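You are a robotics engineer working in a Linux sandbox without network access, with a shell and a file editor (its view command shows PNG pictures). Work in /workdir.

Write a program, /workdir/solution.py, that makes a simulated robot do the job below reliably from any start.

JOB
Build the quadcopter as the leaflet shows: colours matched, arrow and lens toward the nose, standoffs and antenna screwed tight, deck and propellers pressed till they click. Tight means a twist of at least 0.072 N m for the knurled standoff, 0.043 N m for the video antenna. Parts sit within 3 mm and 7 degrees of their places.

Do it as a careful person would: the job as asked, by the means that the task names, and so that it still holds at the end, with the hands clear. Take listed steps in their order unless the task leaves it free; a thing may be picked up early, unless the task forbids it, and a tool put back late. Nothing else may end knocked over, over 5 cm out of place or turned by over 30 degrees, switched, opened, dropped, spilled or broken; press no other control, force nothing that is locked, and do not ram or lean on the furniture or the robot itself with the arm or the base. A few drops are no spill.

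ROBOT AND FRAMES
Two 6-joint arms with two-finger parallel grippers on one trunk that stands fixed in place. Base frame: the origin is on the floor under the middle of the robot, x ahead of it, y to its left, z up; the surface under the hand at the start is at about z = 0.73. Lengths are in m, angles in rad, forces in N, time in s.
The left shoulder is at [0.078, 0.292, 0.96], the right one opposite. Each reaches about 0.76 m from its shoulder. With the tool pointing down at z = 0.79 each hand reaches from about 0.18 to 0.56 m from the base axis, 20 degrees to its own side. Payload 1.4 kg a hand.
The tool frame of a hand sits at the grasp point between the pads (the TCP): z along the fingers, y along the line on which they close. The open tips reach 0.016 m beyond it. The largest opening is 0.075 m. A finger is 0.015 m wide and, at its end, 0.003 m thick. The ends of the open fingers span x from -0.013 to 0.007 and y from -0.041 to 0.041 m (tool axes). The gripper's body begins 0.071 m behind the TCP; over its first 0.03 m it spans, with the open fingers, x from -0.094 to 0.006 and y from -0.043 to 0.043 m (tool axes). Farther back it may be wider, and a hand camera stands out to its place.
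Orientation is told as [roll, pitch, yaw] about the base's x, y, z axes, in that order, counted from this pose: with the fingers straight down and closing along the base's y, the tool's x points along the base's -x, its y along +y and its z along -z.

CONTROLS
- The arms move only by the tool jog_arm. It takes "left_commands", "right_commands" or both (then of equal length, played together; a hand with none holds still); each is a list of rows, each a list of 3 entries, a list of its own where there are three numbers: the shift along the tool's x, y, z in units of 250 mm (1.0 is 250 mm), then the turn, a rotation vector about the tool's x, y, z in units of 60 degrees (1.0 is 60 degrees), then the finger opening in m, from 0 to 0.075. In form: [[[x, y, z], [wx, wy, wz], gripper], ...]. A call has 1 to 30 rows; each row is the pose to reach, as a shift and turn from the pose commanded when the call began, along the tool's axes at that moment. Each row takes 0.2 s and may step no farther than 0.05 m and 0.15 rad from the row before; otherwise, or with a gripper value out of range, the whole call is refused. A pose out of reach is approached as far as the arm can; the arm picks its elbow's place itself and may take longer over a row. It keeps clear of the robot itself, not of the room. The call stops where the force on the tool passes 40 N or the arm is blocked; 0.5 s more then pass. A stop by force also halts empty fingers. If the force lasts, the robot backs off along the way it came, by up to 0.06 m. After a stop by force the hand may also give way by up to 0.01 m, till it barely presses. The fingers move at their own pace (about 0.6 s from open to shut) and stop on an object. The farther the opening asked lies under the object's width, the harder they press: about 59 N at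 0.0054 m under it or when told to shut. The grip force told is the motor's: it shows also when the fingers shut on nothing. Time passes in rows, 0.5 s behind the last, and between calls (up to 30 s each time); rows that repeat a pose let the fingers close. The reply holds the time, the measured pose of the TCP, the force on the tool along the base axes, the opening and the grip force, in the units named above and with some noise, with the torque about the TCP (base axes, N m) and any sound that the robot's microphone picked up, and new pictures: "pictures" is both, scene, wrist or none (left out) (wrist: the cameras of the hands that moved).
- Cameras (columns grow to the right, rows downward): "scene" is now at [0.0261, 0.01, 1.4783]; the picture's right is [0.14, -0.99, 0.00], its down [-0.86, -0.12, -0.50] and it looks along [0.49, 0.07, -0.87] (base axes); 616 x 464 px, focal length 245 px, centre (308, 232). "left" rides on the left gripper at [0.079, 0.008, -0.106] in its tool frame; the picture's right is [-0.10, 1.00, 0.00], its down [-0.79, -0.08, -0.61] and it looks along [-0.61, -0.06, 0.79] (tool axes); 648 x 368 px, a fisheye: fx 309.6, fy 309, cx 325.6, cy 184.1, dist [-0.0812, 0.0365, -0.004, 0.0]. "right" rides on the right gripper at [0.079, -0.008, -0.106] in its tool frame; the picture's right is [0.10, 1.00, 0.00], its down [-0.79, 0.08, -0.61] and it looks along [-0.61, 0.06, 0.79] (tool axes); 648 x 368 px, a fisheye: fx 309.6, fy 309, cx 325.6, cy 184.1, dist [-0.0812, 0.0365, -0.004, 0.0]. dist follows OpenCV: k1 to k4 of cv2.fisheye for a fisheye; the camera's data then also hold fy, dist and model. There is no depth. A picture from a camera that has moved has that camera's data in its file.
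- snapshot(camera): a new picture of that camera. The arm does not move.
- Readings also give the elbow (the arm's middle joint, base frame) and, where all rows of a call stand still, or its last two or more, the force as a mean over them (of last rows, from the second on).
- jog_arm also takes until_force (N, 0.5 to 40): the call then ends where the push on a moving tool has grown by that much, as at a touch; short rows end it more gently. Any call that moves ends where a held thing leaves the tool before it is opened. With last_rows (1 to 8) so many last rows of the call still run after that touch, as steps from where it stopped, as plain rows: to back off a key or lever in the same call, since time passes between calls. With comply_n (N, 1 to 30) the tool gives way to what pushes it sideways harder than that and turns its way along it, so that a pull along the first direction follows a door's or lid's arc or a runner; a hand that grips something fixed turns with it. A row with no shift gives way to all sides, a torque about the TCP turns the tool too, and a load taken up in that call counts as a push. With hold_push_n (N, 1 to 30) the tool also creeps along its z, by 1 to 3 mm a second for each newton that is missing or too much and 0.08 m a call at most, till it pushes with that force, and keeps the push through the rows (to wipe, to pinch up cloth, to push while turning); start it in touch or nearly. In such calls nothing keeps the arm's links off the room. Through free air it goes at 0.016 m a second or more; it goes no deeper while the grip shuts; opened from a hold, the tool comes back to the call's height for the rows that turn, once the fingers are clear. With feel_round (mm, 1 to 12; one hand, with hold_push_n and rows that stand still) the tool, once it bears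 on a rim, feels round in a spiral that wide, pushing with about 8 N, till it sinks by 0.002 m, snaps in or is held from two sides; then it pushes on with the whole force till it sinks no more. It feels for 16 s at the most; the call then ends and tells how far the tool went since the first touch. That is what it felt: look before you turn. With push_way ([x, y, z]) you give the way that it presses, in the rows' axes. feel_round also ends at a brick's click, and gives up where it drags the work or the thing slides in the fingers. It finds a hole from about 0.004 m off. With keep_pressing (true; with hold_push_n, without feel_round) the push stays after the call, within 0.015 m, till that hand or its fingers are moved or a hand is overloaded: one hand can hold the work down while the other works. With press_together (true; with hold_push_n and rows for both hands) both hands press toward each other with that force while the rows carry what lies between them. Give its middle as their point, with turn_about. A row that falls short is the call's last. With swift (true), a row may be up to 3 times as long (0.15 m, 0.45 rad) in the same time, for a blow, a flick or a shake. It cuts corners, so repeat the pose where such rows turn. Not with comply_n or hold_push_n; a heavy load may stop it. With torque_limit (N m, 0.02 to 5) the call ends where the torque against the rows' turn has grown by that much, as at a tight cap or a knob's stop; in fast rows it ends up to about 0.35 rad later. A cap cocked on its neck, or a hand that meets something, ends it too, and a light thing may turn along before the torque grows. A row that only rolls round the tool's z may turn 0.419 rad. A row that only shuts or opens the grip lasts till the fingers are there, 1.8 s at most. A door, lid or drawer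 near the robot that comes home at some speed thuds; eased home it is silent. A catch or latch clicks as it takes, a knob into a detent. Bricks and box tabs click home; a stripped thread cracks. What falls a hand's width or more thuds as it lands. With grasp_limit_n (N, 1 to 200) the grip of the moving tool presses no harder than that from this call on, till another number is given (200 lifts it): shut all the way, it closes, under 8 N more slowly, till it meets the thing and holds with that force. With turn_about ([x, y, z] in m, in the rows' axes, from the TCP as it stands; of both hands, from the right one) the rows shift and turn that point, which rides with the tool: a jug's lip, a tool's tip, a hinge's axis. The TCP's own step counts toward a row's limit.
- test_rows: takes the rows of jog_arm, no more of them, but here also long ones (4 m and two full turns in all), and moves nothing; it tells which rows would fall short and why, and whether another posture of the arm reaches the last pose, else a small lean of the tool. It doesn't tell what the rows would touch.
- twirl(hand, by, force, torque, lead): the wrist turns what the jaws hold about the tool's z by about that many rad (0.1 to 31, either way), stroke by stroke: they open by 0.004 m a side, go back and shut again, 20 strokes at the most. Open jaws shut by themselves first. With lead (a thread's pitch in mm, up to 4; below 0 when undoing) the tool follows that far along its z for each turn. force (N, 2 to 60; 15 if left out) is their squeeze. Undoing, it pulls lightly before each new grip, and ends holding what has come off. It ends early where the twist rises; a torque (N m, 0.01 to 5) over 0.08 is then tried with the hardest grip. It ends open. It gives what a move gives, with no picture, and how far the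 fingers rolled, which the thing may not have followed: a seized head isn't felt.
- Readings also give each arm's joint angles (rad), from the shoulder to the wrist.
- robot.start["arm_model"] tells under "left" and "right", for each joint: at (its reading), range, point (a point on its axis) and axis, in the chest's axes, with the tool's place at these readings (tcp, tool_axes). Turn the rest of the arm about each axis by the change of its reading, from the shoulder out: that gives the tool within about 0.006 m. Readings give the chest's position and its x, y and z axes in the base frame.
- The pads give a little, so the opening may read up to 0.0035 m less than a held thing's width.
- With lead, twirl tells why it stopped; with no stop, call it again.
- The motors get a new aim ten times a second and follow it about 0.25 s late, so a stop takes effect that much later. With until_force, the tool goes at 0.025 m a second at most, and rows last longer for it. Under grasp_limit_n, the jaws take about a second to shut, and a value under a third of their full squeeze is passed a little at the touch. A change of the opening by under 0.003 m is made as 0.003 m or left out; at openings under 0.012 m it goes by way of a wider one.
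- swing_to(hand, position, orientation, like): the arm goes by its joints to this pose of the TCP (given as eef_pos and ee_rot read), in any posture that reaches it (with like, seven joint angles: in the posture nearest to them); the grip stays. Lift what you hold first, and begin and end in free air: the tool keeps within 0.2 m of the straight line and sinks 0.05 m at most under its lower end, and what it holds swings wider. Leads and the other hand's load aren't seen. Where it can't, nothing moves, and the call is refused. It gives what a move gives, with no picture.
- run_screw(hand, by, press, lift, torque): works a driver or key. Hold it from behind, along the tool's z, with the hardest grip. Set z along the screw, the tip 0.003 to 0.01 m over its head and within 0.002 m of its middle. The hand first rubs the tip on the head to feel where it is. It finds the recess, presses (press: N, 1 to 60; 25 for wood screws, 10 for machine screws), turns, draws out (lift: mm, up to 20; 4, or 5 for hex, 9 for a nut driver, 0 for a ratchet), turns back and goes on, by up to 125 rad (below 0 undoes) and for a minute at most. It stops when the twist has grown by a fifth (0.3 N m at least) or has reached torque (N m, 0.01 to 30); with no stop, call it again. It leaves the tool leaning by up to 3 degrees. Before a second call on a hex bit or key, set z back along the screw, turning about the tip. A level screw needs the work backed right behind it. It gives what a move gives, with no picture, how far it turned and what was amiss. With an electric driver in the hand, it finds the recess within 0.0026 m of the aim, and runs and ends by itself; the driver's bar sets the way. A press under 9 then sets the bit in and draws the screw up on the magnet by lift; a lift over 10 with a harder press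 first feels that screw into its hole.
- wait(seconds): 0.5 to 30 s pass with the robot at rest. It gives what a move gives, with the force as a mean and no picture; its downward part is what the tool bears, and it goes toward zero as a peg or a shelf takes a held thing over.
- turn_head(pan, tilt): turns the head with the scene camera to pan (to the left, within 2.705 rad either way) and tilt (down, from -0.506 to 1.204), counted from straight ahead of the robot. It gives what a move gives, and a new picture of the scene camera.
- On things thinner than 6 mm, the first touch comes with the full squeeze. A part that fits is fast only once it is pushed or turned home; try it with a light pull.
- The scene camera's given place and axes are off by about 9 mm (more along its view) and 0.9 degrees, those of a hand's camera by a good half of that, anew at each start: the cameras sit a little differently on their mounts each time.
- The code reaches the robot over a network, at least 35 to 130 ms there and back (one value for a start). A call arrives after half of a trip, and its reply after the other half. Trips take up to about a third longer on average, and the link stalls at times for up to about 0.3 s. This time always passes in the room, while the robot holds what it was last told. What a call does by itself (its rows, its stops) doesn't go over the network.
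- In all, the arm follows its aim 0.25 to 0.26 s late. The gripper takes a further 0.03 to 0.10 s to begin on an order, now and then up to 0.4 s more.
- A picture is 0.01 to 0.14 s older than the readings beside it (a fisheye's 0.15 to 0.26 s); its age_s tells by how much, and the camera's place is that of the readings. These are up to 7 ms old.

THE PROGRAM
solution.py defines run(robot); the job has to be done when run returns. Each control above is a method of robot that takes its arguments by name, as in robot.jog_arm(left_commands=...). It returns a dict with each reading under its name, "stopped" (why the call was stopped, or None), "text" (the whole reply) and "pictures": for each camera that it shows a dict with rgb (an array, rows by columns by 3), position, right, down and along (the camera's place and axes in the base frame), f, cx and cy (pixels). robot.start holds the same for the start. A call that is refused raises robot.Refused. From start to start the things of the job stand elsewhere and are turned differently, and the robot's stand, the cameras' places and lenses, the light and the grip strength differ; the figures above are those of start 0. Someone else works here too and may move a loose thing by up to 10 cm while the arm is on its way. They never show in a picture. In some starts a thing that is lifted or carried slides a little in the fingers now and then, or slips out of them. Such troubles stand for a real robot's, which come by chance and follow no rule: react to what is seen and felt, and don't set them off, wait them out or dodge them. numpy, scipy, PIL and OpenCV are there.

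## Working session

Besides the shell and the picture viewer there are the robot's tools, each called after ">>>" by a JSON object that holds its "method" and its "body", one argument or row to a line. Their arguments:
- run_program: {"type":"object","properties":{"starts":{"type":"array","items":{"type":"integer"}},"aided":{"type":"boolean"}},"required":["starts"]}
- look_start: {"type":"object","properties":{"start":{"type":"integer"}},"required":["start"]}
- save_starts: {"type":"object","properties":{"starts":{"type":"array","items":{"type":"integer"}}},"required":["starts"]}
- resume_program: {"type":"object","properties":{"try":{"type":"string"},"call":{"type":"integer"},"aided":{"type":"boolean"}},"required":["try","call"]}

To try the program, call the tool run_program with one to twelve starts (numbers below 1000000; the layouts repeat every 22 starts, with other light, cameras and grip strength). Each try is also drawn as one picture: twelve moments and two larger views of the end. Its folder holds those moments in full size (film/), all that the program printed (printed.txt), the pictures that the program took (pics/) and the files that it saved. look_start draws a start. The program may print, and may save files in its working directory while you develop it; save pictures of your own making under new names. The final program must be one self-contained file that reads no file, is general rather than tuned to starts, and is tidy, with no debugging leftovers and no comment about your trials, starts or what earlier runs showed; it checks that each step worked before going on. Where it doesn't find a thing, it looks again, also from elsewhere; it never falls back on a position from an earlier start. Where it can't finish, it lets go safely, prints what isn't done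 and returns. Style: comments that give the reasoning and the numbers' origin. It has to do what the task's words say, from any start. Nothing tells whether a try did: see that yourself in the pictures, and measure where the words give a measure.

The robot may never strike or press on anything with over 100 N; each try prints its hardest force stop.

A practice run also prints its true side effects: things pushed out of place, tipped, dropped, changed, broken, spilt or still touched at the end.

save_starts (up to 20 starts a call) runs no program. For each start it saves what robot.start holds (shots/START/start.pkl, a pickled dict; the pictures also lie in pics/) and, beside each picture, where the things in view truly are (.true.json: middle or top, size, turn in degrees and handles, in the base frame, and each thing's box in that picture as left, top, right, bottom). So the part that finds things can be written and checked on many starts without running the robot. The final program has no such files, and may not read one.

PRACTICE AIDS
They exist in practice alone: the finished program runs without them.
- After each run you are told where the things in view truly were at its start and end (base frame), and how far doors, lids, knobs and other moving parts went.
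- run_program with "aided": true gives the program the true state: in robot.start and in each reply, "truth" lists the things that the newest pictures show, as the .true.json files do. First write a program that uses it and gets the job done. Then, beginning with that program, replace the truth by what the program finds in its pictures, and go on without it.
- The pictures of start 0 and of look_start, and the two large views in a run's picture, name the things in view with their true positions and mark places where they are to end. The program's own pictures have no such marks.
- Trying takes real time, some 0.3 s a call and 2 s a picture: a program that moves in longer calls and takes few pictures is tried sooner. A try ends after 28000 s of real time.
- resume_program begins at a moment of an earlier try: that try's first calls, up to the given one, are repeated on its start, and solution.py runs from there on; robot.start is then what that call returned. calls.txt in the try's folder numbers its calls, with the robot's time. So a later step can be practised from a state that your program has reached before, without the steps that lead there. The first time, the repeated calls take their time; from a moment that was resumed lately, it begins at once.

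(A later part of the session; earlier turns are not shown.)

```bash
cd /workdir; cat src/f_see.py src/g_find.py
```

```text
# ---------------------------------------------------------------------------
# Pictures, and fitting a shape's edges to them.
# ---------------------------------------------------------------------------

TONES = np.array(list(PAINTS.values()))
GOOD, FAIR = 0.5, 0.42  # a fit's quality; true fits come to 0.6 to 0.9, false ones mostly under 0.4
SHARPEN_HUE = np.array([1, 2, 2], np.float32)  # hue tells things apart better than brightness: shadows lack it


class Lens:
    """A fisheye after OpenCV's model."""

    def __init__(self, data):
        self.f, self.centre, self.k = np.array([data["f"], data["fy"]]), np.array([data["cx"], data["cy"]]), data["dist"]
        self.rows, self.columns = data["rgb"].shape[:2]
        self.grid = np.stack(np.meshgrid(np.arange(2, self.columns, 4), np.arange(2, self.rows, 4)), axis=-1) - 0.5
        flat = (self.grid - self.centre) / self.f
        angles = np.linspace(0, 1.5, 200)
        off = np.interp(np.linalg.norm(flat, axis=2), self.bent(angles), angles)[..., None]
        self.rays = np.concatenate([unit(flat) * np.sin(off), np.cos(off)], axis=2)

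    def bent(self, t):
        return t * (1 + t * t * (self.k[0] + t * t * (self.k[1] + t * t * self.k[2])))

    def project(self, P):
        r = np.hypot(P[..., 0], P[..., 1]) + 1e-12
        scale = self.bent(np.minimum(np.arctan2(r, P[..., 2]), 1.5)) / r
        return np.stack([P[..., k] * scale * float(self.f[k]) + float(self.centre[k]) for k in (0, 1)], axis=-1)

    def shows(self, uv):
        """Some lenses draw a dark circle just beyond 305 px."""
        u, v = uv[..., 0] - float(self.centre[0]), uv[..., 1] - float(self.centre[1])
        return (np.abs(uv[..., 1] - self.rows / 2) < self.rows / 2 - 3) & (u * u + v * v < 305 ** 2)


def sample(image, uv, how=cv2.INTER_LINEAR):
    uv = uv.astype(np.float32)
    return cv2.remap(image, uv[..., 0], uv[..., 1], how, borderMode=cv2.BORDER_REPLICATE)


def opponent(rgb):
    return cv2.transform(rgb, np.array([[1 / 3, 1 / 3, 1 / 3], [1, -1, 0], [0, 1, -1]], np.float32))


class Picture:
    """A hand camera's picture, with its colours relative to the table's around each pixel."""

    def __init__(self, hand, data):
        self.hand, self.q, self.gap = hand, hand.q, hand.gap
        self.rgb, self.lens = data["rgb"], Lens(data)
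        self.small = cv2.resize(self.rgb.astype(np.float32), self.lens.grid.shape[1::-1], interpolation=cv2.INTER_AREA) + 1
        self.masks, self.beside = {}, []
        self.recall()

    def recall(self):
        """Sets the belief's hand where it was for this picture."""
        self.hand.stand(self.q, self.gap)
        self.camera = self.hand.camera.pose
        self.eye, self.back = self.camera[:3, 3], inv(self.camera)

    def project(self, points):
        return self.lens.project(apply(self.back, points))

    def covered(self, pieces):
        """Where these pieces are in the picture."""
        mask = np.zeros(self.rgb.shape[:2], np.uint8)
        for shape, T in pieces:
            for hull in shape.hulls:
                P = apply(self.back @ T, hull)
                P = P[P[:, 2] > 0.3 * np.linalg.norm(P, axis=1)]
                if len(P) > 2:
                    cv2.fillConvexPoly(mask, cv2.convexHull(np.rint(self.lens.project(P)).astype(np.int32)), 1)
        return mask

    def free(self):
        """Where the hands hide nothing."""
        if "free" not in self.masks:
            self.masks["free"] = 1 - cv2.dilate(self.covered(self.hand.pieces() + self.beside), np.ones((7, 7), np.uint8))
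        return self.masks["free"]

    def bare(self, near, far, wide):
        """Which cells of the small picture look past the hand at that part of the table."""
        rays = self.lens.rays @ self.camera[:3, :3].T
        at = self.eye + rays * ((self.eye[2] - TABLE) / np.maximum(-rays[..., 2:], 1e-3))
        hand = cv2.dilate(self.covered(self.hand.pieces())[2::4, 2::4], np.ones((3, 3), np.uint8))
        return (hand == 0) & self.lens.shows(self.lens.grid) & (at[..., 0] > near) & (at[..., 0] < far) & (np.abs(at[..., 1]) < wide)

    def develop(self):
        """Evens out colour cast, exposure and soft shadows by the pixels of the table's hue."""
        small = opponent(self.small / self.hand.white)
        level = np.log(small[..., 0])
        weight = self.bare(0.15, 0.95, 0.6) * np.exp(-(np.hypot(small[..., 1], small[..., 2]) / small[..., 0] / 0.045) ** 2) + 1e-6
        order = np.argsort(level, axis=None)
        field = level.flat[order[np.searchsorted(np.cumsum(weight.flat[order]), weight.sum() / 2)]]
        for reach, tolerance in ((14, 0.45), (5, 0.25)):
            w = weight * np.exp(-((level - field) / tolerance) ** 2 / 2)
            field = field + cv2.GaussianBlur(w * (level - field), (0, 0), reach) / (cv2.GaussianBlur(w, (0, 0), reach) + 0.02)
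        field = cv2.resize(np.exp(field).astype(np.float32), self.rgb.shape[1::-1])
        colour = opponent(self.rgb / self.hand.white / field[..., None])
        self.colour = np.dstack([cv2.GaussianBlur(colour[..., 0], (0, 0), 0.6), cv2.GaussianBlur(colour[..., 1:], (0, 0), 0.9)])
        self.level = np.log(self.colour[..., 0] + 0.05)
        self.hue = self.colour[..., 1:] / (self.colour[..., :1] + 0.25)
        self.bare_odds = self.density(0)
        return self

    def density(self, paint):
        top, side, sd, a, b, along, across = TONES[paint].astype(np.float32)
        turn = np.arctan2(b, a)
        off = cv2.transform(self.hue, np.c_[rot_z(-turn)[:2, :2], [-np.hypot(a, b), 0]] / [[along], [across]])
        light = (self.level - np.clip(self.level, min(top, side), max(top, side))) / sd
        return (1 + (light ** 2 + off[..., 0] ** 2 + off[..., 1] ** 2) / 8) ** -5.5 / ((sd + abs(top - side) / 2.5) * along * across)

    def likeness(self, paint):
        """How surely each pixel has that paint rather than the table's or some other, from 0 to 1."""
        if paint not in self.masks:
            odds = self.density(paint)
            self.masks[paint] = odds / (odds + (2 * self.bare_odds if paint else 0) + 6)
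        return self.masks[paint]


def tone(paint, normal):
    """The colour expected of a face, and its spread."""
    top, side, sd, a, b, along, across = TONES[paint].T
    level = np.exp(np.where(paint == 0, top, side + (top - side) * np.clip(normal[:, 2], 0, 1)))
    return np.c_[level - 0.05, a * (level + 0.2), b * (level + 0.2)], np.c_[sd * level, along * (level + 0.2), along * (level + 0.2)]


def clearness(step):
    """How well a step in colour of that size stands out from the grain."""
    return step ** 2 / (step ** 2 + 0.09 ** 2)


class Outline:
    """The edges of some pieces that a picture should show, as points about 3 px apart."""

    def __init__(self, picture, pieces, others, apart=3.0):
        f = picture.lens.f[0]
        points, normals = [], []
        for shape, T in pieces:
            P = apply(T, shape.points)
            distance = np.linalg.norm(P - picture.eye, axis=1)
            ray = (P - picture.eye) / distance[:, None]
            facing = np.einsum("nkj,nj->nk", shape.sides, ray @ T[:3, :3]) < 0
            across = np.cross(ray, shape.tangents @ T[:3, :3].T)
            length = np.linalg.norm(across, axis=1)
            keep = ((facing[:, 0] != facing[:, 1]) | (shape.sharp & facing[:, 0])) & (length > 0.25)
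            keep &= shape.rank < shape.spacing * length * f / distance / apart
            points.append(P[keep])
            normals.append(across[keep] / length[keep, None])
        P, across = np.vstack(points), np.vstack(normals)
        keep = picture.lens.shows(picture.project(P))
        P, across = P[keep], across[keep]
        distance = np.linalg.norm(P - picture.eye, axis=1)
        ray = (P - picture.eye) / distance[:, None]
        # Rays to either side tell which paints meet at each point, and whether it is hidden.
        self.steps = np.array([0, -0.9, 0.9, -2.5, 2.5])
        rays = unit(ray + across * self.steps[:, None, None] / f).reshape(-1, 3)
        own = cast(pieces, picture.eye, rays)
        rest = cast(others, picture.eye, rays)
        mine = own[0] < rest[0]
        depth, paint = (np.where(mine, a, b).reshape(5, -1) for a, b in zip(own[:2], rest[:2]))
        normal = np.where(mine[:, None], own[2], rest[2]).reshape(5, -1, 3)
        differ = (paint[1] != paint[2]) | (((normal[1] * normal[2]).sum(axis=1) < 0.7) & (paint[1] != PAINT_NO["finger"]))
        keep = (depth[0] > distance - 0.0004) & differ & mine.reshape(5, -1)[1:3].any(axis=0)
        self.points, self.paint, self.mine = P[keep], paint[:, keep], mine.reshape(5, -1)[:, keep]
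        self.gain = across[keep] * f / distance[keep, None]
        self.uv = picture.project(self.points)
        self.way = picture.project(self.points + across[keep] * distance[keep, None] / f) - self.uv
        (a, da), (b, db) = tone(paint[1, keep], normal[1, keep]), tone(paint[2, keep], normal[2, keep])
        self.contrast, self.doubt = b - a, np.hypot(da, db) + 0.02

    def __len__(self):
        return len(self.points)

    def slopes(self, centre):
        """Pixels across each edge for a small motion told at centre."""
        return np.c_[self.gain, np.cross(self.points - centre, self.gain)]

    def scan(self, picture, reach):
        """Looks along each point's normal for steps in colour of the kind expected there."""
        offsets = np.arange(-reach - 1, reach + 1.01, 0.5)
        colour = sample(picture.colour, self.uv[:, None] + self.way[:, None] * offsets[:, None], cv2.INTER_CUBIC)
        step = colour[:, 4:] - colour[:, :-4]
        size = np.linalg.norm(step * SHARPEN_HUE, axis=2)
        seen, due = step / self.doubt[:, None], (self.contrast / self.doubt)[:, None]
        share = np.clip((seen * due).sum(axis=2) / ((due * due).sum(axis=2) + 1e-6), 0.3, 1.1)
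        odd = ((seen - share[..., None] * due) ** 2).sum(axis=2) / share ** 2
        low, mid, high = size[:, :-2], size[:, 1:-1], size[:, 2:]
        self.offsets = offsets[3:-3] + np.clip(0.25 * (low - high) / np.minimum(low - 2 * mid + high, -1e-6), -0.25, 0.25)
        self.worth = ((mid >= low) & (mid > high)) * clearness(mid) * (0.05 + 0.95 / (1 + (odd[:, 1:-1] / 6) ** 2))
        self.brighter = np.sign(step[:, 1:-1, 0])

    def nearest(self, expected, sigma):
        """The best step near the expected offsets: where it is, its weight, and on which side it is brighter."""
        worth = self.worth * np.exp(-0.5 * ((self.offsets - expected[:, None]) / sigma) ** 2)
        best = np.arange(len(self)), worth.argmax(axis=1)
        return self.offsets[best], worth[best], self.brighter[best]

    def agreement(self, picture, shifts):
        """How well the paints beside the edges agree with the picture, for each shift in pixels."""
        score, total = np.zeros(len(shifts)), 1e-9
        for own in (True, False):
            for paint in np.unique(self.paint[3:][self.mine[3:] == own]):
                k, i = np.nonzero((self.paint[3:] == paint) & (self.mine[3:] == own))
                uv = (self.uv[i] + self.way[i] * self.steps[3 + k, None])[::len(i) // 80 + 1]
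                weight = np.sqrt(len(i)) * (1 if own else 0.6)
                score += weight * sample(picture.likeness(paint), uv + shifts[:, None]).mean(axis=1)
                total += weight
        return score / total


class Fit:
    """The pose of a rigid set of pieces in one picture, sought from T within the covariance S."""

    def __init__(self, picture, pieces, others, T, S):
        self.quality = self.support = self.paints = 0.0
        self.count, self.pose, self.shifted = 0, T, False
        local = [(shape, inv(T) @ where) for shape, where in pieces]

        def outline(apart=3.0):
            return Outline(picture, [(shape, self.pose @ where) for shape, where in local], others, apart)

        edges = outline()
        if len(edges) < 10:
            return
        J = edges.slopes(T[:3, 3])
        doubt = np.sqrt(np.percentile(((J @ S) * J).sum(axis=1), 80))
        if doubt > 1.5:
            self.pose = self.slid(picture, edges, S)
        prior = np.linalg.inv(S + spread(0.2, 0.2, 0.2, 0.2))
        rounds = [(4, 3, 2.2), (2.2, 1.6, 1.2)] if doubt > 1.5 else [(2.2, 1.6, 1.2)]
        for sigmas in rounds + [(1.2, 0.9, 0.8, 0.8)]:
            edges = outline()
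            if len(edges) < 10:
                return
            edges.scan(picture, int(2 * sigmas[0] + 2))
            J, before, x = edges.slopes(self.pose[:3, 3]), step_between(T, self.pose), np.zeros(6)
            for sigma in sigmas:
                offset, weight, brighter = edges.nearest(J @ x, sigma)
                # Blur in a picture with gamma moves all edges a little toward their dark or bright side.
                K = np.c_[J, brighter]
                A, b = (K.T * weight) @ K / (0.7 * sigma) ** 2, (K.T * weight) @ offset / (0.7 * sigma) ** 2
                A[6, 6] += 1 / 0.2 ** 2
                self.bias = b[6] / A[6, 6]
                A, b = A[:6, :6] - np.outer(A[:6, 6], A[:6, 6]) / A[6, 6], b[:6] - A[:6, 6] * b[6] / A[6, 6]
                x = np.linalg.solve(A + prior, b - prior @ before)
            self.pose = moved(self.pose, x)
        self.information, self.pull = A, b + A @ before
        self.count, self.edges = len(edges), edges
        due = clearness(0.7 * np.linalg.norm(edges.contrast * SHARPEN_HUE, axis=1))
        self.support = float(np.minimum(edges.nearest(J @ x, 1.0)[1], due) @ due / (due @ due))
        self.paints = float(edges.agreement(picture, np.zeros((1, 2)))[0])
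        self.quality = np.sqrt(self.support * self.paints)

    def slid(self, picture, edges, S):
        """The pose after the likeliest shift across the line of sight."""
        middle = edges.points.mean(axis=0)
        flow = (picture.project(middle + np.eye(3) * 1e-4) - picture.project(middle)).T @ lever(middle - self.pose[:3, 3])[:3] / 1e-4
        C = flow @ S @ flow.T
        reach = min(3 * np.sqrt(C.diagonal().max()), 60)
        shifts = np.stack(np.meshgrid(*[np.linspace(-reach, reach, 2 * int(reach / 2.5) + 3)] * 2), axis=-1).reshape(-1, 2)
        cost = ((shifts @ np.linalg.inv(C)) * shifts).sum(axis=1)
        shifts, cost = shifts[cost < 11], cost[cost < 11]
        best = shifts[np.argmax(edges.agreement(picture, shifts) - 0.006 * cost)]
        return moved(self.pose, S @ flow.T @ np.linalg.solve(C, best))


# ---------------------------------------------------------------------------
# Finding things: the pictures are laid over each other on a chart of the table,
# each shape's view from above is tried all over it, and the best places are
# checked by fitting the shape's edges.
# ---------------------------------------------------------------------------

CELL = 0.003
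LEVELS = np.array([0, 8, 16, 24, 36, 60]) * MM


def heights(shape, T, x, y):
    """The height and paint of a shape's top at these places; -1 and 0 beside it."""
    eye = apply(T, shape.middle) + 8 * UP
    rays = unit(np.stack([x - eye[0], y - eye[1], np.full(x.shape, -8.0)], axis=-1)).reshape(-1, 3)
    depth, paint, _ = cast([(shape, T)], eye, rays)
    return np.where(depth < 9, eye[2] + depth * rays[:, 2], -1).reshape(x.shape), paint.reshape(x.shape)


def resting(shape, R):
    """The pose so turned with its middle over the origin and its lowest point at z = 0."""
    middle = R @ shape.middle
    return pose(R, (-middle[0], -middle[1], -(shape.corners @ R[2]).min()))


def pattern(shape, T):
    """For each paint seen from above, and for the table around: points on it, their levels, and its weight."""
    fine = max(0.0015, shape.radius / 50)
    x, y = np.meshgrid(*[np.arange(-shape.radius - 0.012, shape.radius + 0.012, fine)] * 2, indexing="ij")
    z, paint = heights(shape, T, x, y)
    beside = cv2.distanceTransform((z < 0).astype(np.uint8), cv2.DIST_L2, 3) * fine
    groups = []
    for k in np.unique(paint):
        mask = (paint == k) & (z < 0.09) if k else (beside > 0.004) & (beside < 0.006 + fine)
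        inner = cv2.erode(mask.astype(np.uint8), np.ones((2, 2), np.uint8)) > 0
        if not k or inner.sum() * fine ** 2 > 20e-6:
            i = np.flatnonzero(inner if k else mask)
            weight = len(i) ** 0.25
            i = i[np.argsort(np.arange(len(i)) * 0.618034 % 1)[:36]]
            groups.append((k, np.c_[x.flat[i], y.flat[i]], np.abs(z.flat[i][:, None] - LEVELS).argmin(axis=1), weight))
    return groups


class Chart:
    def __init__(self, pictures, low=(0.08, -0.72), high=(1.04, 0.72)):
        self.x, self.y = np.meshgrid(*[np.arange(a, b, CELL, dtype=np.float32) for a, b in zip(low, high)], indexing="ij")
        self.views, self.sights, self.layers = [], {}, {}
        self.inside = np.ones(self.x.shape)
        for picture in pictures:
            picture.recall()
            self.views.append((picture, picture.back.astype(np.float32), picture.free()))

    def blend(self, image_of, level=0, unseen=0.0):
        """A value for each cell at that level, from an image of each picture. Near views count most."""
        if level not in self.sights:
            points = np.dstack([self.x, self.y, np.full_like(self.x, TABLE + LEVELS[level])])
            self.sights[level] = []
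            for picture, back, free in self.views:
                P = cv2.transform(points, back[:3])
                uv = picture.lens.project(P).astype(np.float32)
                weight = picture.lens.shows(uv) * sample(free, uv, cv2.INTER_NEAREST) * (0.16 / (P * P).sum(axis=2)) ** 3
                self.sights[level].append((picture, uv, weight))
        total = sum(weight * sample(image_of(picture), uv) for picture, uv, weight in self.sights[level])
        return (total + 0.025 * unseen) / (sum(weight for _, _, weight in self.sights[level]) + 0.025)

    def layer(self, paint, level):
        """How surely each cell has that paint at that level."""
        if (paint, level) not in self.layers:
            self.layers[paint, level] = self.blend(lambda picture: picture.likeness(paint), level, 0.2)
        return self.layers[paint, level]

    def taken(self, things):
        mask = np.zeros(self.x.shape, np.uint8)
        for thing in things:
            for hull in thing.shape.hulls:
                cells = (apply(thing.pose, hull)[:, 1::-1] - (self.y[0, 0], self.x[0, 0])) / CELL
                cv2.fillConvexPoly(mask, cv2.convexHull(np.rint(cells).astype(np.int32)), 1)
        return cv2.dilate(mask, np.ones((3, 3), np.uint8)) > 0

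    def bound(self, table):
        """How far each cell is from the table's rim, or from where no hand reaches."""
        half = SHAPES["table"].high
        self.inside = np.minimum.reduce([self.x - table[0] + half[0], 0.78 - self.x, half[1] - np.abs(self.y - table[1])])

    def places(self, kind, R, known, count):
        """The best few (score, pose) for that kind, lying so turned, where no known thing is."""
        shape = SHAPES[kind]
        rest = resting(shape, R)
        groups, taken = pattern(shape, rest), self.taken(known) | (self.inside < -0.012)
        main = max(groups[1:], key=lambda group: group[3])[0]
        pad = int(shape.radius / CELL) + 6
        stacks, possible = [], np.pad(np.ones(taken.shape, bool), pad)
        for paint, points, levels, _ in groups:
            used, levels[:] = np.unique(levels, return_inverse=True)
            if paint:
                stack = [np.where(taken, 0.2, self.layer(paint, level)) for level in used]
            else:
                stack = [np.where(taken, 0.6, np.minimum(self.layer(0, 0), 1.1 - self.layer(main, 0)))]
            stacks.append(np.pad(np.array(stack, np.float32), ((0, 0), (pad, pad), (pad, pad))))
            reach = 2 * int(np.linalg.norm(points, axis=1).min() / CELL) + 5
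            possible &= cv2.dilate(stacks[-1].max(axis=0), np.ones((reach, reach), np.uint8)) > 0.4
        cells = np.flatnonzero(possible)
        period = 2 * np.pi / (SYMMETRY.get(kind, 1) if R[2, 2] > 0.9 else 1)
        yaws = np.arange(0, period, min(0.005 / shape.radius, 0.2))
        scores = np.zeros((len(yaws), len(cells)), np.float32)
        for (_, points, levels, weight), stack in zip(groups, stacks):
            for score, yaw in zip(scores, yaws):
                offsets = np.rint(points @ rot_z(yaw)[:2, :2].T / CELL).astype(int) @ (stack.shape[2], 1) + levels * stack[0].size
                score += weight * np.log(sum(stack.take(cells + offset) for offset in offsets) / len(offsets) + 0.05)
        scores = np.exp(scores / sum(group[3] for group in groups)) - 0.05
        at = np.c_[np.unravel_index(cells, possible.shape)] * CELL + (self.x[0, 0], self.y[0, 0]) - pad * CELL
        best, found = scores.max(axis=0) - 4 * np.maximum(0.025 - np.pad(self.inside, pad, "edge").flat[cells], 0), []
        while len(found) < count and len(cells) and best.max() > 0.3:
            i = best.argmax()
            found.append((best[i], pose(rot_z(yaws[scores[:, i].argmax()]), (*at[i], TABLE)) @ rest))
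            apart = np.linalg.norm(at - at[i], axis=1)
            best = np.where(apart < 0.008 + shape.radius / 4, 0, best - 0.04 * (apart < 0.1))
        return found

    def table(self):
        """The middle of the table's top. Its sides are where its colour is inside but not outside; toward the
        robot the floor may be as bright as the table, but it is bluer."""
        across = self.layer(0, 0)[(self.x[:, 0] > 0.32) & (self.x[:, 0] < 0.7)].mean(axis=0)
        side = np.r_[np.full(6, -1.0), np.ones(6), np.zeros(int(SHAPES["table"].high[1] / CELL) - 6)]
        y = self.y[0, np.convolve(across - 0.5, np.r_[side, side[::-1]], "same").argmax()]
        hue = np.median(self.blend(lambda picture: picture.hue[..., 1])[:, np.abs(self.y[0] - y) < 0.38], axis=1)
        near = self.x[(hue < -0.022) & (self.x[:, 0] < 0.34), 0].max(initial=0.14)
        return np.array([near + SHAPES["table"].high[0], y, TABLE])


def find_leaflet(pictures):
    """The pose at which the leaflet's figures are darkest against its blank spots."""
    spots = np.array([(0, y, z) for y, z in FIGURES + BLANKS]) @ LEAFLET_LEAN.T * MM
    best, reach = np.array([0.66, 0.0, 0.0]), np.array([0.2, 0.28, 0.5])
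    for counts in ((41, 57, 17), (9, 9, 9)):
        tries = best + reach * np.stack(np.meshgrid(*[np.linspace(-1, 1, n) for n in counts]), axis=-1).reshape(-1, 3)
        c, s = np.cos(tries[:, 2:]), np.sin(tries[:, 2:])
        points = np.dstack([tries[:, :1] + c * spots[:, 0] - s * spots[:, 1], tries[:, 1:2] + s * spots[:, 0] + c * spots[:, 1],
                            TABLE + 0 * c + spots[:, 2]]).astype(np.float32).reshape(counts[0], -1, 3)
        total, weight = 0, 0.3
        for picture in pictures:
            picture.recall()
            if picture.camera[0, 2] > 0.4 and picture.eye[0] > 0.2:
                uv = picture.lens.project(cv2.transform(points, picture.back[:3]))
                seen = picture.lens.shows(uv) * sample(picture.free(), uv, cv2.INTER_NEAREST)
                darkness = cv2.GaussianBlur(picture.level, (0, 0), 12) - cv2.GaussianBlur(picture.level, (0, 0), 3)
                total, weight = total + seen * np.clip(sample(darkness, uv), -0.08, 0.15), weight + seen
        darkness = (total / weight).reshape(len(tries), -1)
        score = darkness[:, :len(FIGURES)].mean(axis=1) - darkness[:, len(FIGURES):].mean(axis=1)
        best, reach = tries[score.argmax()], 3 * reach / counts
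    return pose(rot_z(best[2]), (*best[:2], TABLE))
```

```bash
cd /workdir; cat src/h_ground.py src/i_grips.py
```

```text
# ---------------------------------------------------------------------------
# Room for the hands. The table is a map of heights, so a hand that clears it at
# the bottom of its way also clears it all the way straight down and up.
# ---------------------------------------------------------------------------

def hand_skin():
    """Points on the hand with the side of their finger (or 0) and their distance from the tips, sparser with that."""
    body = [box(-94, 7, -44, 44, -101, -61, ""), rod(-44, 0, 30, -140, -101, ""), box(0, 70, -12, 12, -123, -107, ""),
            turned(box(-16, 16, -25, 25, -16, 16, ""), rot_y(-38 * DEG), (84, 0, -113))]
    random, found = np.random.default_rng(0), []
    for side, solids in ((1, finger_solids(1)), (-1, finger_solids(-1)), (0, body)):
        shape = Shape([(points, "finger") for points, _ in solids])
        faces = np.vstack([points[ConvexHull(points).simplices] for points, _ in solids]) * MM
        points = np.vstack([shape.corners, shape.points, *(random.dirichlet(np.ones(3), 60) @ faces)])
        while len(points):
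            away = norm(points[0] - (0, 0, 0.016))
            found.append((*points[0], side, away))
            points = points[np.linalg.norm(points - points[0], axis=1) > 0.0017 + 0.11 * away]
    return np.array(found)


SKIN = hand_skin()
CLEARANCES = np.array([0.8, 1.6, 2.6, 4, 6, 9, 13, 18, 24]) * MM
CRAMPED = np.array([np.inf, 7, 3.5, 1.6, 0.7, 0.25, 0])  # the cost of passing only so many of these clearances


def disc(radius):
    x = np.arange(-int(radius), int(radius) + 1)
    return (np.hypot(x, x[:, None]) <= radius).astype(np.uint8)


class Ground:
    """Heights over the table in tenths of a mm, on cells of 1 mm."""

    def __init__(self, pieces, low, high):
        self.low = np.array(low, float)
        self.top = np.zeros(np.rint((high - self.low) / MM).astype(int), np.uint16)
        self.wide = None
        for shape, T in pieces:
            corners = apply(T, shape.corners)[:, :2]
            a, b = self.cells(corners.min(axis=0)), np.add(self.cells(corners.max(axis=0)), 1)
            x, y = np.meshgrid(*[self.low[k] + np.arange(a[k], b[k]) * MM for k in (0, 1)], indexing="ij")
            self.fill((slice(a[0], b[0]), slice(a[1], b[1])), heights(shape, T, x, y)[0])

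    def cells(self, points):
        return tuple(np.clip(((points[..., k] - float(self.low[k])) * 1000 + 0.5).astype(np.int32), 0, self.top.shape[k] - 1) for k in (0, 1))

    def fill(self, where, z):
        self.top[where] = np.maximum(self.top[where], (z - TABLE) * 1e4)

    def wall_in(self, table):
        """A wall may stand at the table's right edge, and other furniture a little beyond its left one."""
        half = SHAPES["table"].high[1]
        self.fill(np.s_[:, :self.cells(table - half + 0.003)[1]], 2.0)
        self.fill(np.s_[:, self.cells(table + half + 0.13)[1]:], TABLE + 0.15)

    def widen(self):
        """The map widened by each clearance, and raised by a part of it."""
        layers, top, done = [], self.top, 0
        for r in CLEARANCES / MM:
            top = cv2.dilate(self.top, disc(r + 0.3)) if r < 5 else cv2.dilate(top, disc(r - done))
            layers.append(top + (top > 0) * np.uint16(4 * r))
            done = r
        self.wide = np.array(layers).ravel()
        self.widest = cv2.dilate(self.top, np.ones((2 * int(BALLS[0] / MM) + 13,) * 2, np.uint8))

    def passes(self, points, away):
        """How many clearances each set of points passes. Points far from the fingertips, whose place is
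        less sure, begin at a wider one."""
        if self.wide is None:
            self.widen()
        i, j = self.cells(points)
        index = i * self.top.shape[1] + j + (np.digitize(away, (0.022, 0.045, 0.075)) * self.top.size).astype(np.int32)
        z = (points[..., 2] - TABLE) * 1e4
        passed, left = np.zeros(len(points), int), np.arange(len(points))
        for k in range(len(CRAMPED) - 1, 0, -1):
            clear = (self.wide.take(index[left] + (k - 1) * self.top.size) <= z[left]).all(axis=1)
            passed[left[clear]], left = k, left[~clear]
        return passed

    def cramp(self, poses, gaps):
        """The cost of the hand's lack of room at each pose."""
        cost = np.zeros(len(poses))
        for k in range(0, len(poses), 500):
            T, gap = poses[k:k + 500].astype(np.float32), np.broadcast_to(gaps, len(poses))[k:k + 500]
            points = np.c_[SKIN[:, :3], np.ones(len(SKIN)), SKIN[:, 3]].astype(np.float32) @ np.concatenate(
                [T[:, :3].transpose(0, 2, 1), (T[:, :3, 1] * gap[:, None] / 2)[:, None].astype(np.float32)], axis=1)
            points[..., 2] -= 0.03 * np.maximum(SKIN[:, 4] - 0.01, 0)
            lowest = points[..., 2].min(axis=1) - TABLE
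            cost[k:k + 500] = np.inf
            above = np.flatnonzero(lowest > 0)
            cost[k + above] = CRAMPED[self.passes(points[above], SKIN[:, 4])] + 0.8 * np.exp(-lowest[above] / 0.0015)
        return cost

    def bars(self, balls):
        """Whether the links and motors of each arm come too near."""
        if self.wide is None:
            self.widen()
        return (self.widest[self.cells(balls[..., 4:12, :])] > (balls[..., 4:12, 2] - BALLS[0] - TABLE) * 1e4).any(axis=-1)

    def room(self):
        """From each cell to the nearest that isn't bare."""
        return cv2.distanceTransform((self.top == 0).astype(np.uint8), cv2.DIST_L2, 3) * MM


def joint_bounds(q):
    """The elbow is kept from straightening and folding, and the fourth joint from where it sticks."""
    low, high = JOINT_LOW + 0 * q, JOINT_HIGH + 0 * q
    low[..., 2], high[..., 2], high[..., 3] = 0.42, 2.54, np.clip(1.34 + 0.3 * (q[..., 2] - 0.8), 1.34, 1.46)
    return low, high


def strain(hand, q, gap, spare=0.04):
    """The costs of postures near the joints' ends or the robot's body, infinite where they leave less than spare (rad)."""
    low, high = joint_bounds(q)
    margin = np.minimum(q - low, high - q) - spare
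    cost, i = np.full(len(q), np.inf), np.flatnonzero(margin.min(axis=1) > 0)
    apart = hand.arm.clearance(q[i], np.broadcast_to(gap, len(q))[i]) - 0.008 - spare / 10 - hand.arm.wary
    cost[i] = 1.5 * (np.maximum(1 - margin[i] / 0.25, 0) ** 2).sum(axis=1) + np.where(apart < 0, np.inf, 1.5 * np.maximum(1 - apart / 0.03, 0) ** 2)
    return cost


def between_arms(balls, others):
    """The room between two arms."""
    return (distances(balls[..., 7:, :], others[..., 4:, :]) - BALLS[7:, None] - BALLS[4:]).min(axis=(-1, -2))


# ---------------------------------------------------------------------------
# The ways to hold each thing, and the ways it can lie.
# ---------------------------------------------------------------------------

def across_y(width, x0, x1, z0, z1):
    """Two faces for the pads: the pose of a rectangle midway between them, its size, and their distance (mm)."""
    return [(pose(None, np.array([(x0 + x1) / 2, 0, (z0 + z1) / 2]) * MM), (x1 - x0, z1 - z0), width)]


def spun(pinches, turn, x=0):
    return [(pose(rot_z(turn), (x * MM, 0, 0)) @ T, size, width) for T, size, width in pinches]


def across_x(*numbers):
    return spun(across_y(*numbers), np.pi / 2)


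def all_round(width, z0, z1, x=0):
    return [pinch for k in range(8) for pinch in spun(across_y(width, -1.5, 1.5, z0, z1), k * np.pi / 8, x)]


def square(width, z0, z1):
    return across_y(width, -width / 2, width / 2, z0, z1) + across_x(width, -width / 2, width / 2, z0, z1)


PINCHES = {
    "frame": across_x(64, -34, 34, BED - 3, BED) + across_x(29, 47, 73, BED, BED + 9) + across_x(33, -65, -43, BED, BED + 8),
    "clamp plate": square(58, 0, 3),
    "standoff": all_round(12, 0, 30) + [(pose(rot_x(np.pi / 2), (0, 0, 18 * MM)), (7, 7), 36)],
    "power board": square(36, 0, 8.8),
    "flight controller": square(36, 0, 11.5),
    "receiver": across_y(16, -13, 13, 0, 19) + across_x(26, -8, 8, 0, 19),
    "nose camera": across_x(22, -11, 11, 0, 22.4),
    "antenna": all_round(15, 55.8, 70.8),
    "deck": across_x(37.6, -34, 34, 3, 12.6) + across_y(68, -18, 18, 3, 12.6),
    "battery": across_x(30, -28, 28, 1.6, 25.7) + across_y(60, -13, 13, 1.6, 25.7),
}
for _colour in ("red", "blue"):
    PINCHES[_colour + " arm"] = across_y(15.9, 42, 71, BED, BED + 5.2) + all_round(27.4, 24, 37, MOTOR)
    PINCHES[_colour + " propeller"] = all_round(13.1, 0, 12)
PAD_MIDDLE = np.array([-0.0015, 0, 0.010])  # of the circle that fits into the end of a pad
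SPARE = 0.0035  # between an open finger and the thing
# What is screwed is held from straight above, with the fingertips at this height (mm): on a standoff, over the plate's pins.
SCREWED = {"standoff": 24.3, "antenna": 58}


def centre_of_mass(shape):
    return np.average(shape.middles, axis=0, weights=[ConvexHull(points).volume for points, _ in shape.solids])


@lru_cache(None)
def grips(kind):
    """The tool's poses in the thing's axes, the widths, and the costs. A grip is the better the more
    of the pads it uses, against turning too, and the nearer it is to the middle of the weight."""
    x, z = (v.ravel() for v in np.meshgrid(np.arange(-25, 6, 1.0), np.arange(-8.5, 16, 1.0)))
    pad = np.c_[x, 0 * x, z][x > -7.4 - 0.736 * (16 - z)] * MM - PAD_MIDDLE
    leans = np.array([rot_y(k * 7.5 * DEG) @ DOWN @ flip for k in range(48) for flip in (np.eye(3), rot_z(np.pi))])
    weight, found, known = centre_of_mass(SHAPES[kind]), [], {}
    for T, size, width in PINCHES[kind]:
        if size not in known:
            half = np.array(size) / 2
            u = np.linspace(-1, 1, 2 * int(min(half[0] / 4, 3)) + 3) * (half[0] - 2) if half[0] > 4 else (-4.6, -3.3, 0, 3.3, 4.6)
            v = np.linspace(-half[1] + min(6.3, half[1] * 4), half[1] + 4.8, 5 + int(half[1] / 2))
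            spots = np.array([(a, 0, b) for a in u for b in v]) * MM
            on = (pad @ leans.transpose(0, 2, 1))[:, None] + spots[:, None]
            inside = (np.abs(on[..., ::2]) < half * MM).all(axis=-1)
            area = inside.sum(axis=-1)
            # On a narrow face the pad needn't reach beyond the middle.
            i, j = np.nonzero((area >= 12) & ((half[0] > 4) | (np.outer(leans[:, 0, 2], spots[:, 0]) < -0.3 * np.abs(spots[:, 0]) + 1e-9)))
            on, inside, area = on[i, j], inside[i, j, :, None], area[i, j]
            middle = (on * inside).sum(axis=1) / area[:, None]
            lever_arm = np.sqrt((((on - middle[:, None]) * inside) ** 2).sum(axis=(1, 2)) / area)
            known[size] = pose(leans[i], spots[j] - leans[i] @ PAD_MIDDLE), middle, 25 / area + 0.003 / lever_arm
        poses, middle, cost = known[size]
        off = np.linalg.norm(apply(T, middle) - weight, axis=1)
        found.append((T @ poses, np.full(len(cost), width * MM), cost + off / 0.04 + (size[0] < 8 and width > 20) * 3))
    if kind in SCREWED:
        poses = pose(rot_z(np.arange(24) * 15 * DEG) @ DOWN, (0, 0, (SCREWED[kind] + 16) * MM))
        found.append((poses, np.full(24, PINCHES[kind][0][2] * MM), np.full(24, 2.0)))
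    return [np.concatenate(column) for column in zip(*found)]


@lru_cache(None)
def rests(kind):
    """The turns in which the thing lies stably, the most upright first: on those faces of its hull that its weight is over."""
    shape = SHAPES[kind]
    hull, weight = ConvexHull(shape.corners), centre_of_mass(shape)
    normals, offsets = hull.equations[:, :3], hull.equations[:, 3]
    feet = weight - normals * (normals @ weight + offsets)[:, None]
    stable = (feet @ normals.T + offsets).max(axis=1) < 1e-6
    areas = np.linalg.norm(np.cross(*np.diff(shape.corners[hull.simplices], axis=1).transpose(1, 0, 2)), axis=1)
    areas = (normals @ normals.T > 0.9995) @ areas
    downs = []
    for i in np.argsort(-areas):
        if stable[i] and areas[i] > areas.max() / 8 and all((spins(kind) @ normals[i] @ down).max() < np.cos(20 * DEG) for down in downs):
            downs.append(normals[i])
    return [swing(down, -UP) if down[2] < 0.999 else rot_x(np.pi) for down in sorted(downs, key=lambda down: down[2])]
```

```bash
cd /workdir; cat src/j_world.py
```

```text
# ---------------------------------------------------------------------------
# What is known of the hands and the things.
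# ---------------------------------------------------------------------------

STILL = np.zeros((6, 6))


def evidence(S, information, pull):
    """The log likelihood of a measurement of errors with the covariance S."""
    A = np.eye(6) + S @ information
    return (pull @ np.linalg.solve(A, S @ pull) - np.linalg.slogdet(A)[1]) / 2


def spins(kind):
    """The turns about its z that leave a thing the same."""
    return rot_z(np.linspace(0, 2 * np.pi, SYMMETRY.get(kind, 1), endpoint=False))


class World:
    def __init__(self, arms):
        self.belief = Belief()
        self.hands = [Hand(self.belief, arm) for arm in arms]
        self.things = [Thing(self.belief, kind) for kind, count in KINDS.items() for _ in range(count)]
        self.frame, self.leaflet = self.all("frame")[0], Thing(self.belief, "leaflet")
        self.table = self.site = None

    def all(self, kind):
        return [thing for thing in self.things if thing.kind == kind]

    def known(self, *but):
        return [thing for thing in self.things + [self.leaflet] if thing.found and thing not in but]

    def other(self, hand):
        return self.hands[hand is self.hands[0]]

    def ground(self, *but):
        half = SHAPES["table"].high[:2] + (0.1, 0.15)
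        ground = Ground([piece for thing in self.known(*but) for piece in thing.pieces()], self.table[:2] - half, self.table[:2] + half)
        ground.wall_in(self.table)
        return ground

    def fit(self, body, picture, pieces, others, slack, maybe=STILL, least=GOOD):
        """Fits the pieces, which move with the body, and takes the result in if it is good.
        maybe: how far the body would have gone if something has moved it."""
        T = body.pose
        H = body.motion(T[:3, 3]) - picture.hand.camera.motion(T[:3, 3])
        S = H @ self.belief.P @ H.T
        fit = Fit(picture, pieces, others, T, S + slack + maybe)
        if fit.quality > least:
            # Shapes and lenses aren't exact, however many edge points there are.
            sight = fit.edges.points.mean(axis=0) - picture.eye
            floor = spread(0.1, 0.1, 0.25, 0.25)
            floor[:3, :3] += np.outer(sight, sight) * 0.004 ** 2
            less = np.linalg.inv(np.eye(6) + fit.information @ floor)
            measured = less @ fit.information, less @ fit.pull
            fit.shifted = evidence(S + maybe, *measured) > evidence(S, *measured) + 1
            if fit.shifted:
                body.loosen(maybe)
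            self.belief.update(H, *measured)
        return fit

    def observe_fingers(self, picture):
        picture.recall()
        hand = picture.hand
        others = [piece for thing in self.known() if norm(thing.middle - hand.pose[:3, 3]) < 0.12 for piece in thing.pieces()]
        return self.fit(hand, picture, hand.pieces()[:2], hand.pieces()[2:] + others, spread(0.5, 0.5, 0.1, 0.1))

    def observe(self, thing, picture, maybe=STILL, least=GOOD):
        """The frame is fitted along with what is built on it, save the arms and propellers, which have play."""
        picture.recall()
        along = [other for other in self.known(thing) if other.built and thing is self.frame and not other.kind.startswith(("red", "blue"))]
        near = [other for other in self.known(thing, *along)
                if norm(other.middle - thing.middle) < other.shape.radius + thing.shape.radius + 0.06]
        others = [piece for body in near + [picture.hand] for piece in body.pieces()] + picture.beside
        pieces = [piece for body in [thing] + along for piece in body.pieces()]
        return self.fit(thing, picture, pieces, others, spread(0.5, 0.5, 0.3, 0.3), maybe, least)

    def follow(self, thing, picture, maybe):
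        """Whether the thing is about where it is believed to be, or has moved a few times as far as maybe.
        Close to the expected place a poorer fit will do."""
        before = self.belief.save()
        quality = self.observe(thing, picture, maybe, FAIR).quality
        if quality < GOOD + 0.05:
            near = self.belief.save()
            self.belief.restore(before)
            if self.observe(thing, picture, 12 * maybe).quality > max(quality + 0.04, GOOD):
                return True
            self.belief.restore(near)
        return quality > FAIR

    def views(self, thing, pictures):
        """The pictures that show most of the thing from near enough, the best first."""
        points = apply(thing.pose, thing.shape.points[thing.shape.rank < 40 / len(thing.shape.rank)])
        worth = []
        for picture in pictures:
            picture.recall()
            uv = picture.project(points[None])
            share = (picture.lens.shows(uv) * sample(picture.free(), uv, cv2.INTER_NEAREST)).mean()
            distance = norm(picture.eye - thing.middle)
            worth.append(share / distance ** 2 if share > 0.45 and distance < 0.55 + thing.shape.radius else 0)
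        return [pictures[i] for i in np.argsort(worth)[::-1] if worth[i]]

    def appraise(self, thing, T, covariance, pictures):
        """Tries the thing at T, and tells how well the best of these pictures bear that out."""
        thing.put(thing.parent, T, covariance)
        views = self.views(thing, pictures)[:3] if len(pictures) > 1 else pictures
        qualities = sorted(self.observe(thing, picture).quality for picture in views)[-2:]
        return np.mean(qualities) if qualities else 0.0

    def choose(self, thing, poses, covariance, pictures, sure=1.0, least=GOOD):
        """Puts the thing at the one of these poses that the pictures show best, if any is good."""
        before, best, quality = self.belief.save(), None, least
        for T in poses:
            self.belief.restore(before)
            appraised = self.appraise(thing, T, covariance, pictures)
            if appraised > quality:
                best, quality = self.belief.save(), appraised
            if quality > sure:
                break
        self.belief.restore(best or before)
        return quality if best else 0.0

    def search(self, thing, chart, turns=None, count=8):
        """Looks all over the chart for the thing, lying in one of the given ways."""
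        pictures, known = [view[0] for view in chart.views], [other for other in self.known(thing) if other.kind not in FIXED or thing.kind in FIXED]
        usual = rests(thing.kind)[thing.kind == "standoff"]
        places = sorted((place for R in turns or [usual] for place in chart.places(thing.kind, R, known, count)), key=lambda place: -place[0])
        poses = [T for score, T in places[:count] if score > places[0][0] - 0.2]
        thing.attach(None)
        several, before = len(pictures) > 1, self.belief.save()
        covariance = spread(3, 3, 3, max(4, 0.2 / thing.shape.radius)) if several else spread(20, 0.5, 0.7, 6)
        if thing.kind in FIXED:
            covariance = spread(5, 0.7, 0.1, 3)
        quality = self.choose(thing, poses, covariance, pictures, 0.7, 0.3)
        for variants in (self.turns_of, self.leans_of)[:1 + several]:
            if quality and (variants == self.turns_of or quality < 0.66 and thing.kind not in FIXED):
                poses = [thing.pose] + variants(thing)
                self.belief.restore(before)
                quality = self.choose(thing, poses, covariance, pictures, 1.0, 0.3)
        if quality < GOOD + 0.02:
            self.belief.restore(before)
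            return False
        thing.quality, thing.found, thing.stud = quality, True, 0.0
        if thing.kind == "standoff":
            self.tell_ends(thing, self.views(thing, pictures)[:5])
        return True

    def turns_of(self, thing):
        n, centre = TURNS.get(thing.kind, 1), pose(None, thing.middle)
        angles = np.arange(1, n) * 2 * np.pi / n / SYMMETRY.get(thing.kind, 1)
        return [centre @ pose(rot_z(a)) @ inv(centre) @ thing.pose for a in angles]

    def leans_of(self, thing):
        """Poses with one side, or all of it, up on something about 10 mm high."""
        T, lean = thing.pose, 0.008 / thing.shape.radius
        turns = [rot_of(lean * np.array([np.cos(a), np.sin(a), 0])) @ T[:3, :3] for a in np.arange(6) * np.pi / 3]
        return [raised(T, 0.009)] + [shifted(resting(thing.shape, R), (*thing.middle[:2], TABLE)) for R in turns]

    def tell_ends(self, standoff, pictures):
        """Turns a standoff end for end if its stud is at the other one. The steel has nearly the table's colour, but
        from the side it is a ridge, and on the end face it is brighter than the brass, where the bore is darker."""
        middle, axis = apply(standoff.pose, (0, 0, 0.015)), standoff.pose[:3, 2]
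        for picture in pictures:
            picture.recall()
            sight = middle - picture.eye
            for way in (1, -1):
                along, across = way * np.array([15, 17, 18, 19, 20]) * MM, np.array([-1, 0, 1, -4.3, -3.5, 3.5, 4.3]) * MM
                points = middle + along[:, None, None] * axis + across[:, None] * unit(np.cross(axis, sight))
                colour = sample(picture.colour, picture.project(points))
                ridge, facing = colour[:, :3].mean(axis=1) - colour[:, 3:].mean(axis=1), -way * axis @ unit(sight)
                signs = (np.clip(facing / 0.4, 0, 1) * ridge[0, 0]
                         + max(1 - abs(facing) / 0.5, 0) * (np.abs(ridge[1:, 0]) - 2 * ridge[1:, 2]).mean())
                standoff.stud += way * np.clip(signs, -0.3, 0.3) * 0.3 / norm(sight)
        if standoff.stud < 0:
            standoff.stud *= -1
            standoff.local = standoff.local @ pose(rot_y(np.pi), (0, 0, 0.03))

    def overlapping(self, thing):
        """The other things that are over or under this one."""
        x, y, _ = apply(thing.pose, thing.shape.points[thing.shape.rank < 150 / len(thing.shape.rank)]).T
        return [other for other in self.known(thing) if norm(other.middle - thing.middle) < other.shape.radius + thing.shape.radius
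                and (heights(other.shape, other.pose, x, y)[0] > 0).any()]

    def bottom(self, thing):
        """The height of the thing's underside beneath its middle."""
        return TABLE - self.unrest(thing)[0]

    def unrest(self, thing):
        """How far the thing would have to rise and tip to rest on the bare table."""
        T = thing.pose
        downs = np.vstack([spins(thing.kind) @ -R[2] for R in rests(thing.kind)])
        down = downs[np.argmin(downs @ T[2, :3])]
        height = ((thing.shape.corners - thing.shape.middle) @ down).max()
        return np.r_[TABLE + height - thing.middle[2], vector_of(swing(T[:3, :3] @ down, -UP))[:2]]

    def propped(self, thing):
        """Whether a loose thing seems to lie on something that isn't known."""
        return thing.kind not in FIXED and not thing.built and self.bottom(thing) > TABLE + 0.003 and not self.overlapping(thing)

    def lay(self, thing):
        """A thing that seems to rest on the bare table in one of its stable ways does so exactly."""
        miss = self.unrest(thing)
        H, noise = thing.motion(thing.middle)[2:5], np.diag(np.array([0.3 * MM, 0.3 * DEG, 0.3 * DEG]) ** 2)
        if miss @ np.linalg.solve(H @ self.belief.P @ H.T + 9 * noise, miss) < 20 and not self.overlapping(thing):
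            self.belief.update(H, np.linalg.inv(noise), np.linalg.solve(noise, miss))

    def calibrate(self, pictures):
        """Sets the hands' errors by things that are easy to tell and lie flat, found in single pictures."""
        for hand in self.hands:
            cells = []
            for picture in pictures:
                if picture.hand is hand:
                    picture.recall()
                    cells.append(picture.small[picture.bare(0.33, 0.62, 0.42)])
            cells = np.vstack(cells)
            hand.white = np.median(cells / cells.mean(axis=1, keepdims=True), axis=0).astype(np.float32)
        for picture in pictures:
            picture.recall()
            self.observe_fingers(picture.develop())
            chart, seen = None, 0
            for thing in sorted(self.things, key=lambda thing: not thing.found):
                if thing.found:
                    seen += bool(self.views(thing, [picture])) and self.observe(thing, picture).quality > GOOD
                elif thing.kind in LANDMARKS and seen < 3:
                    chart = chart or Chart([picture], picture.eye[:2] - (0.15, 0.33), picture.eye[:2] + (0.4, 0.33))
                    seen += self.search(thing, chart, count=1)

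    def take_stock(self, pictures):
        self.calibrate(pictures)
        chart = Chart(pictures)
        self.table = chart.table()
        chart.bound(self.table)
        for thing in self.things:
            thing.found, thing.quality = False, 0.0
        self.leaflet.put(None, find_leaflet(pictures), STILL)
        self.leaflet.found = True
        for thing in self.things:
            self.search(thing, chart)
        for thing in self.known(self.leaflet):
            self.lay(thing)

    def review(self, pictures, chart):
        """Checks the loose things that the pictures show, and looks for all that are missing."""
        chart.bound(self.table)
        doubted = []
        for thing in self.known():
            views = self.views(thing, pictures)[:3] if thing.kind not in FIXED and not thing.built else []
            if len(views) > 1 and not sum(self.follow(thing, picture, NUDGED) for picture in views):
                thing.found = False
                doubted.append(thing)
        for thing in self.things:
            if not thing.found and thing.kind not in FIXED:
                if self.search(thing, chart) or thing.quality and self.search(thing, chart, rests(thing.kind)):
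                    self.lay(thing)
                # What isn't seen anywhere else may just be hidden.
                thing.found |= thing in doubted
```

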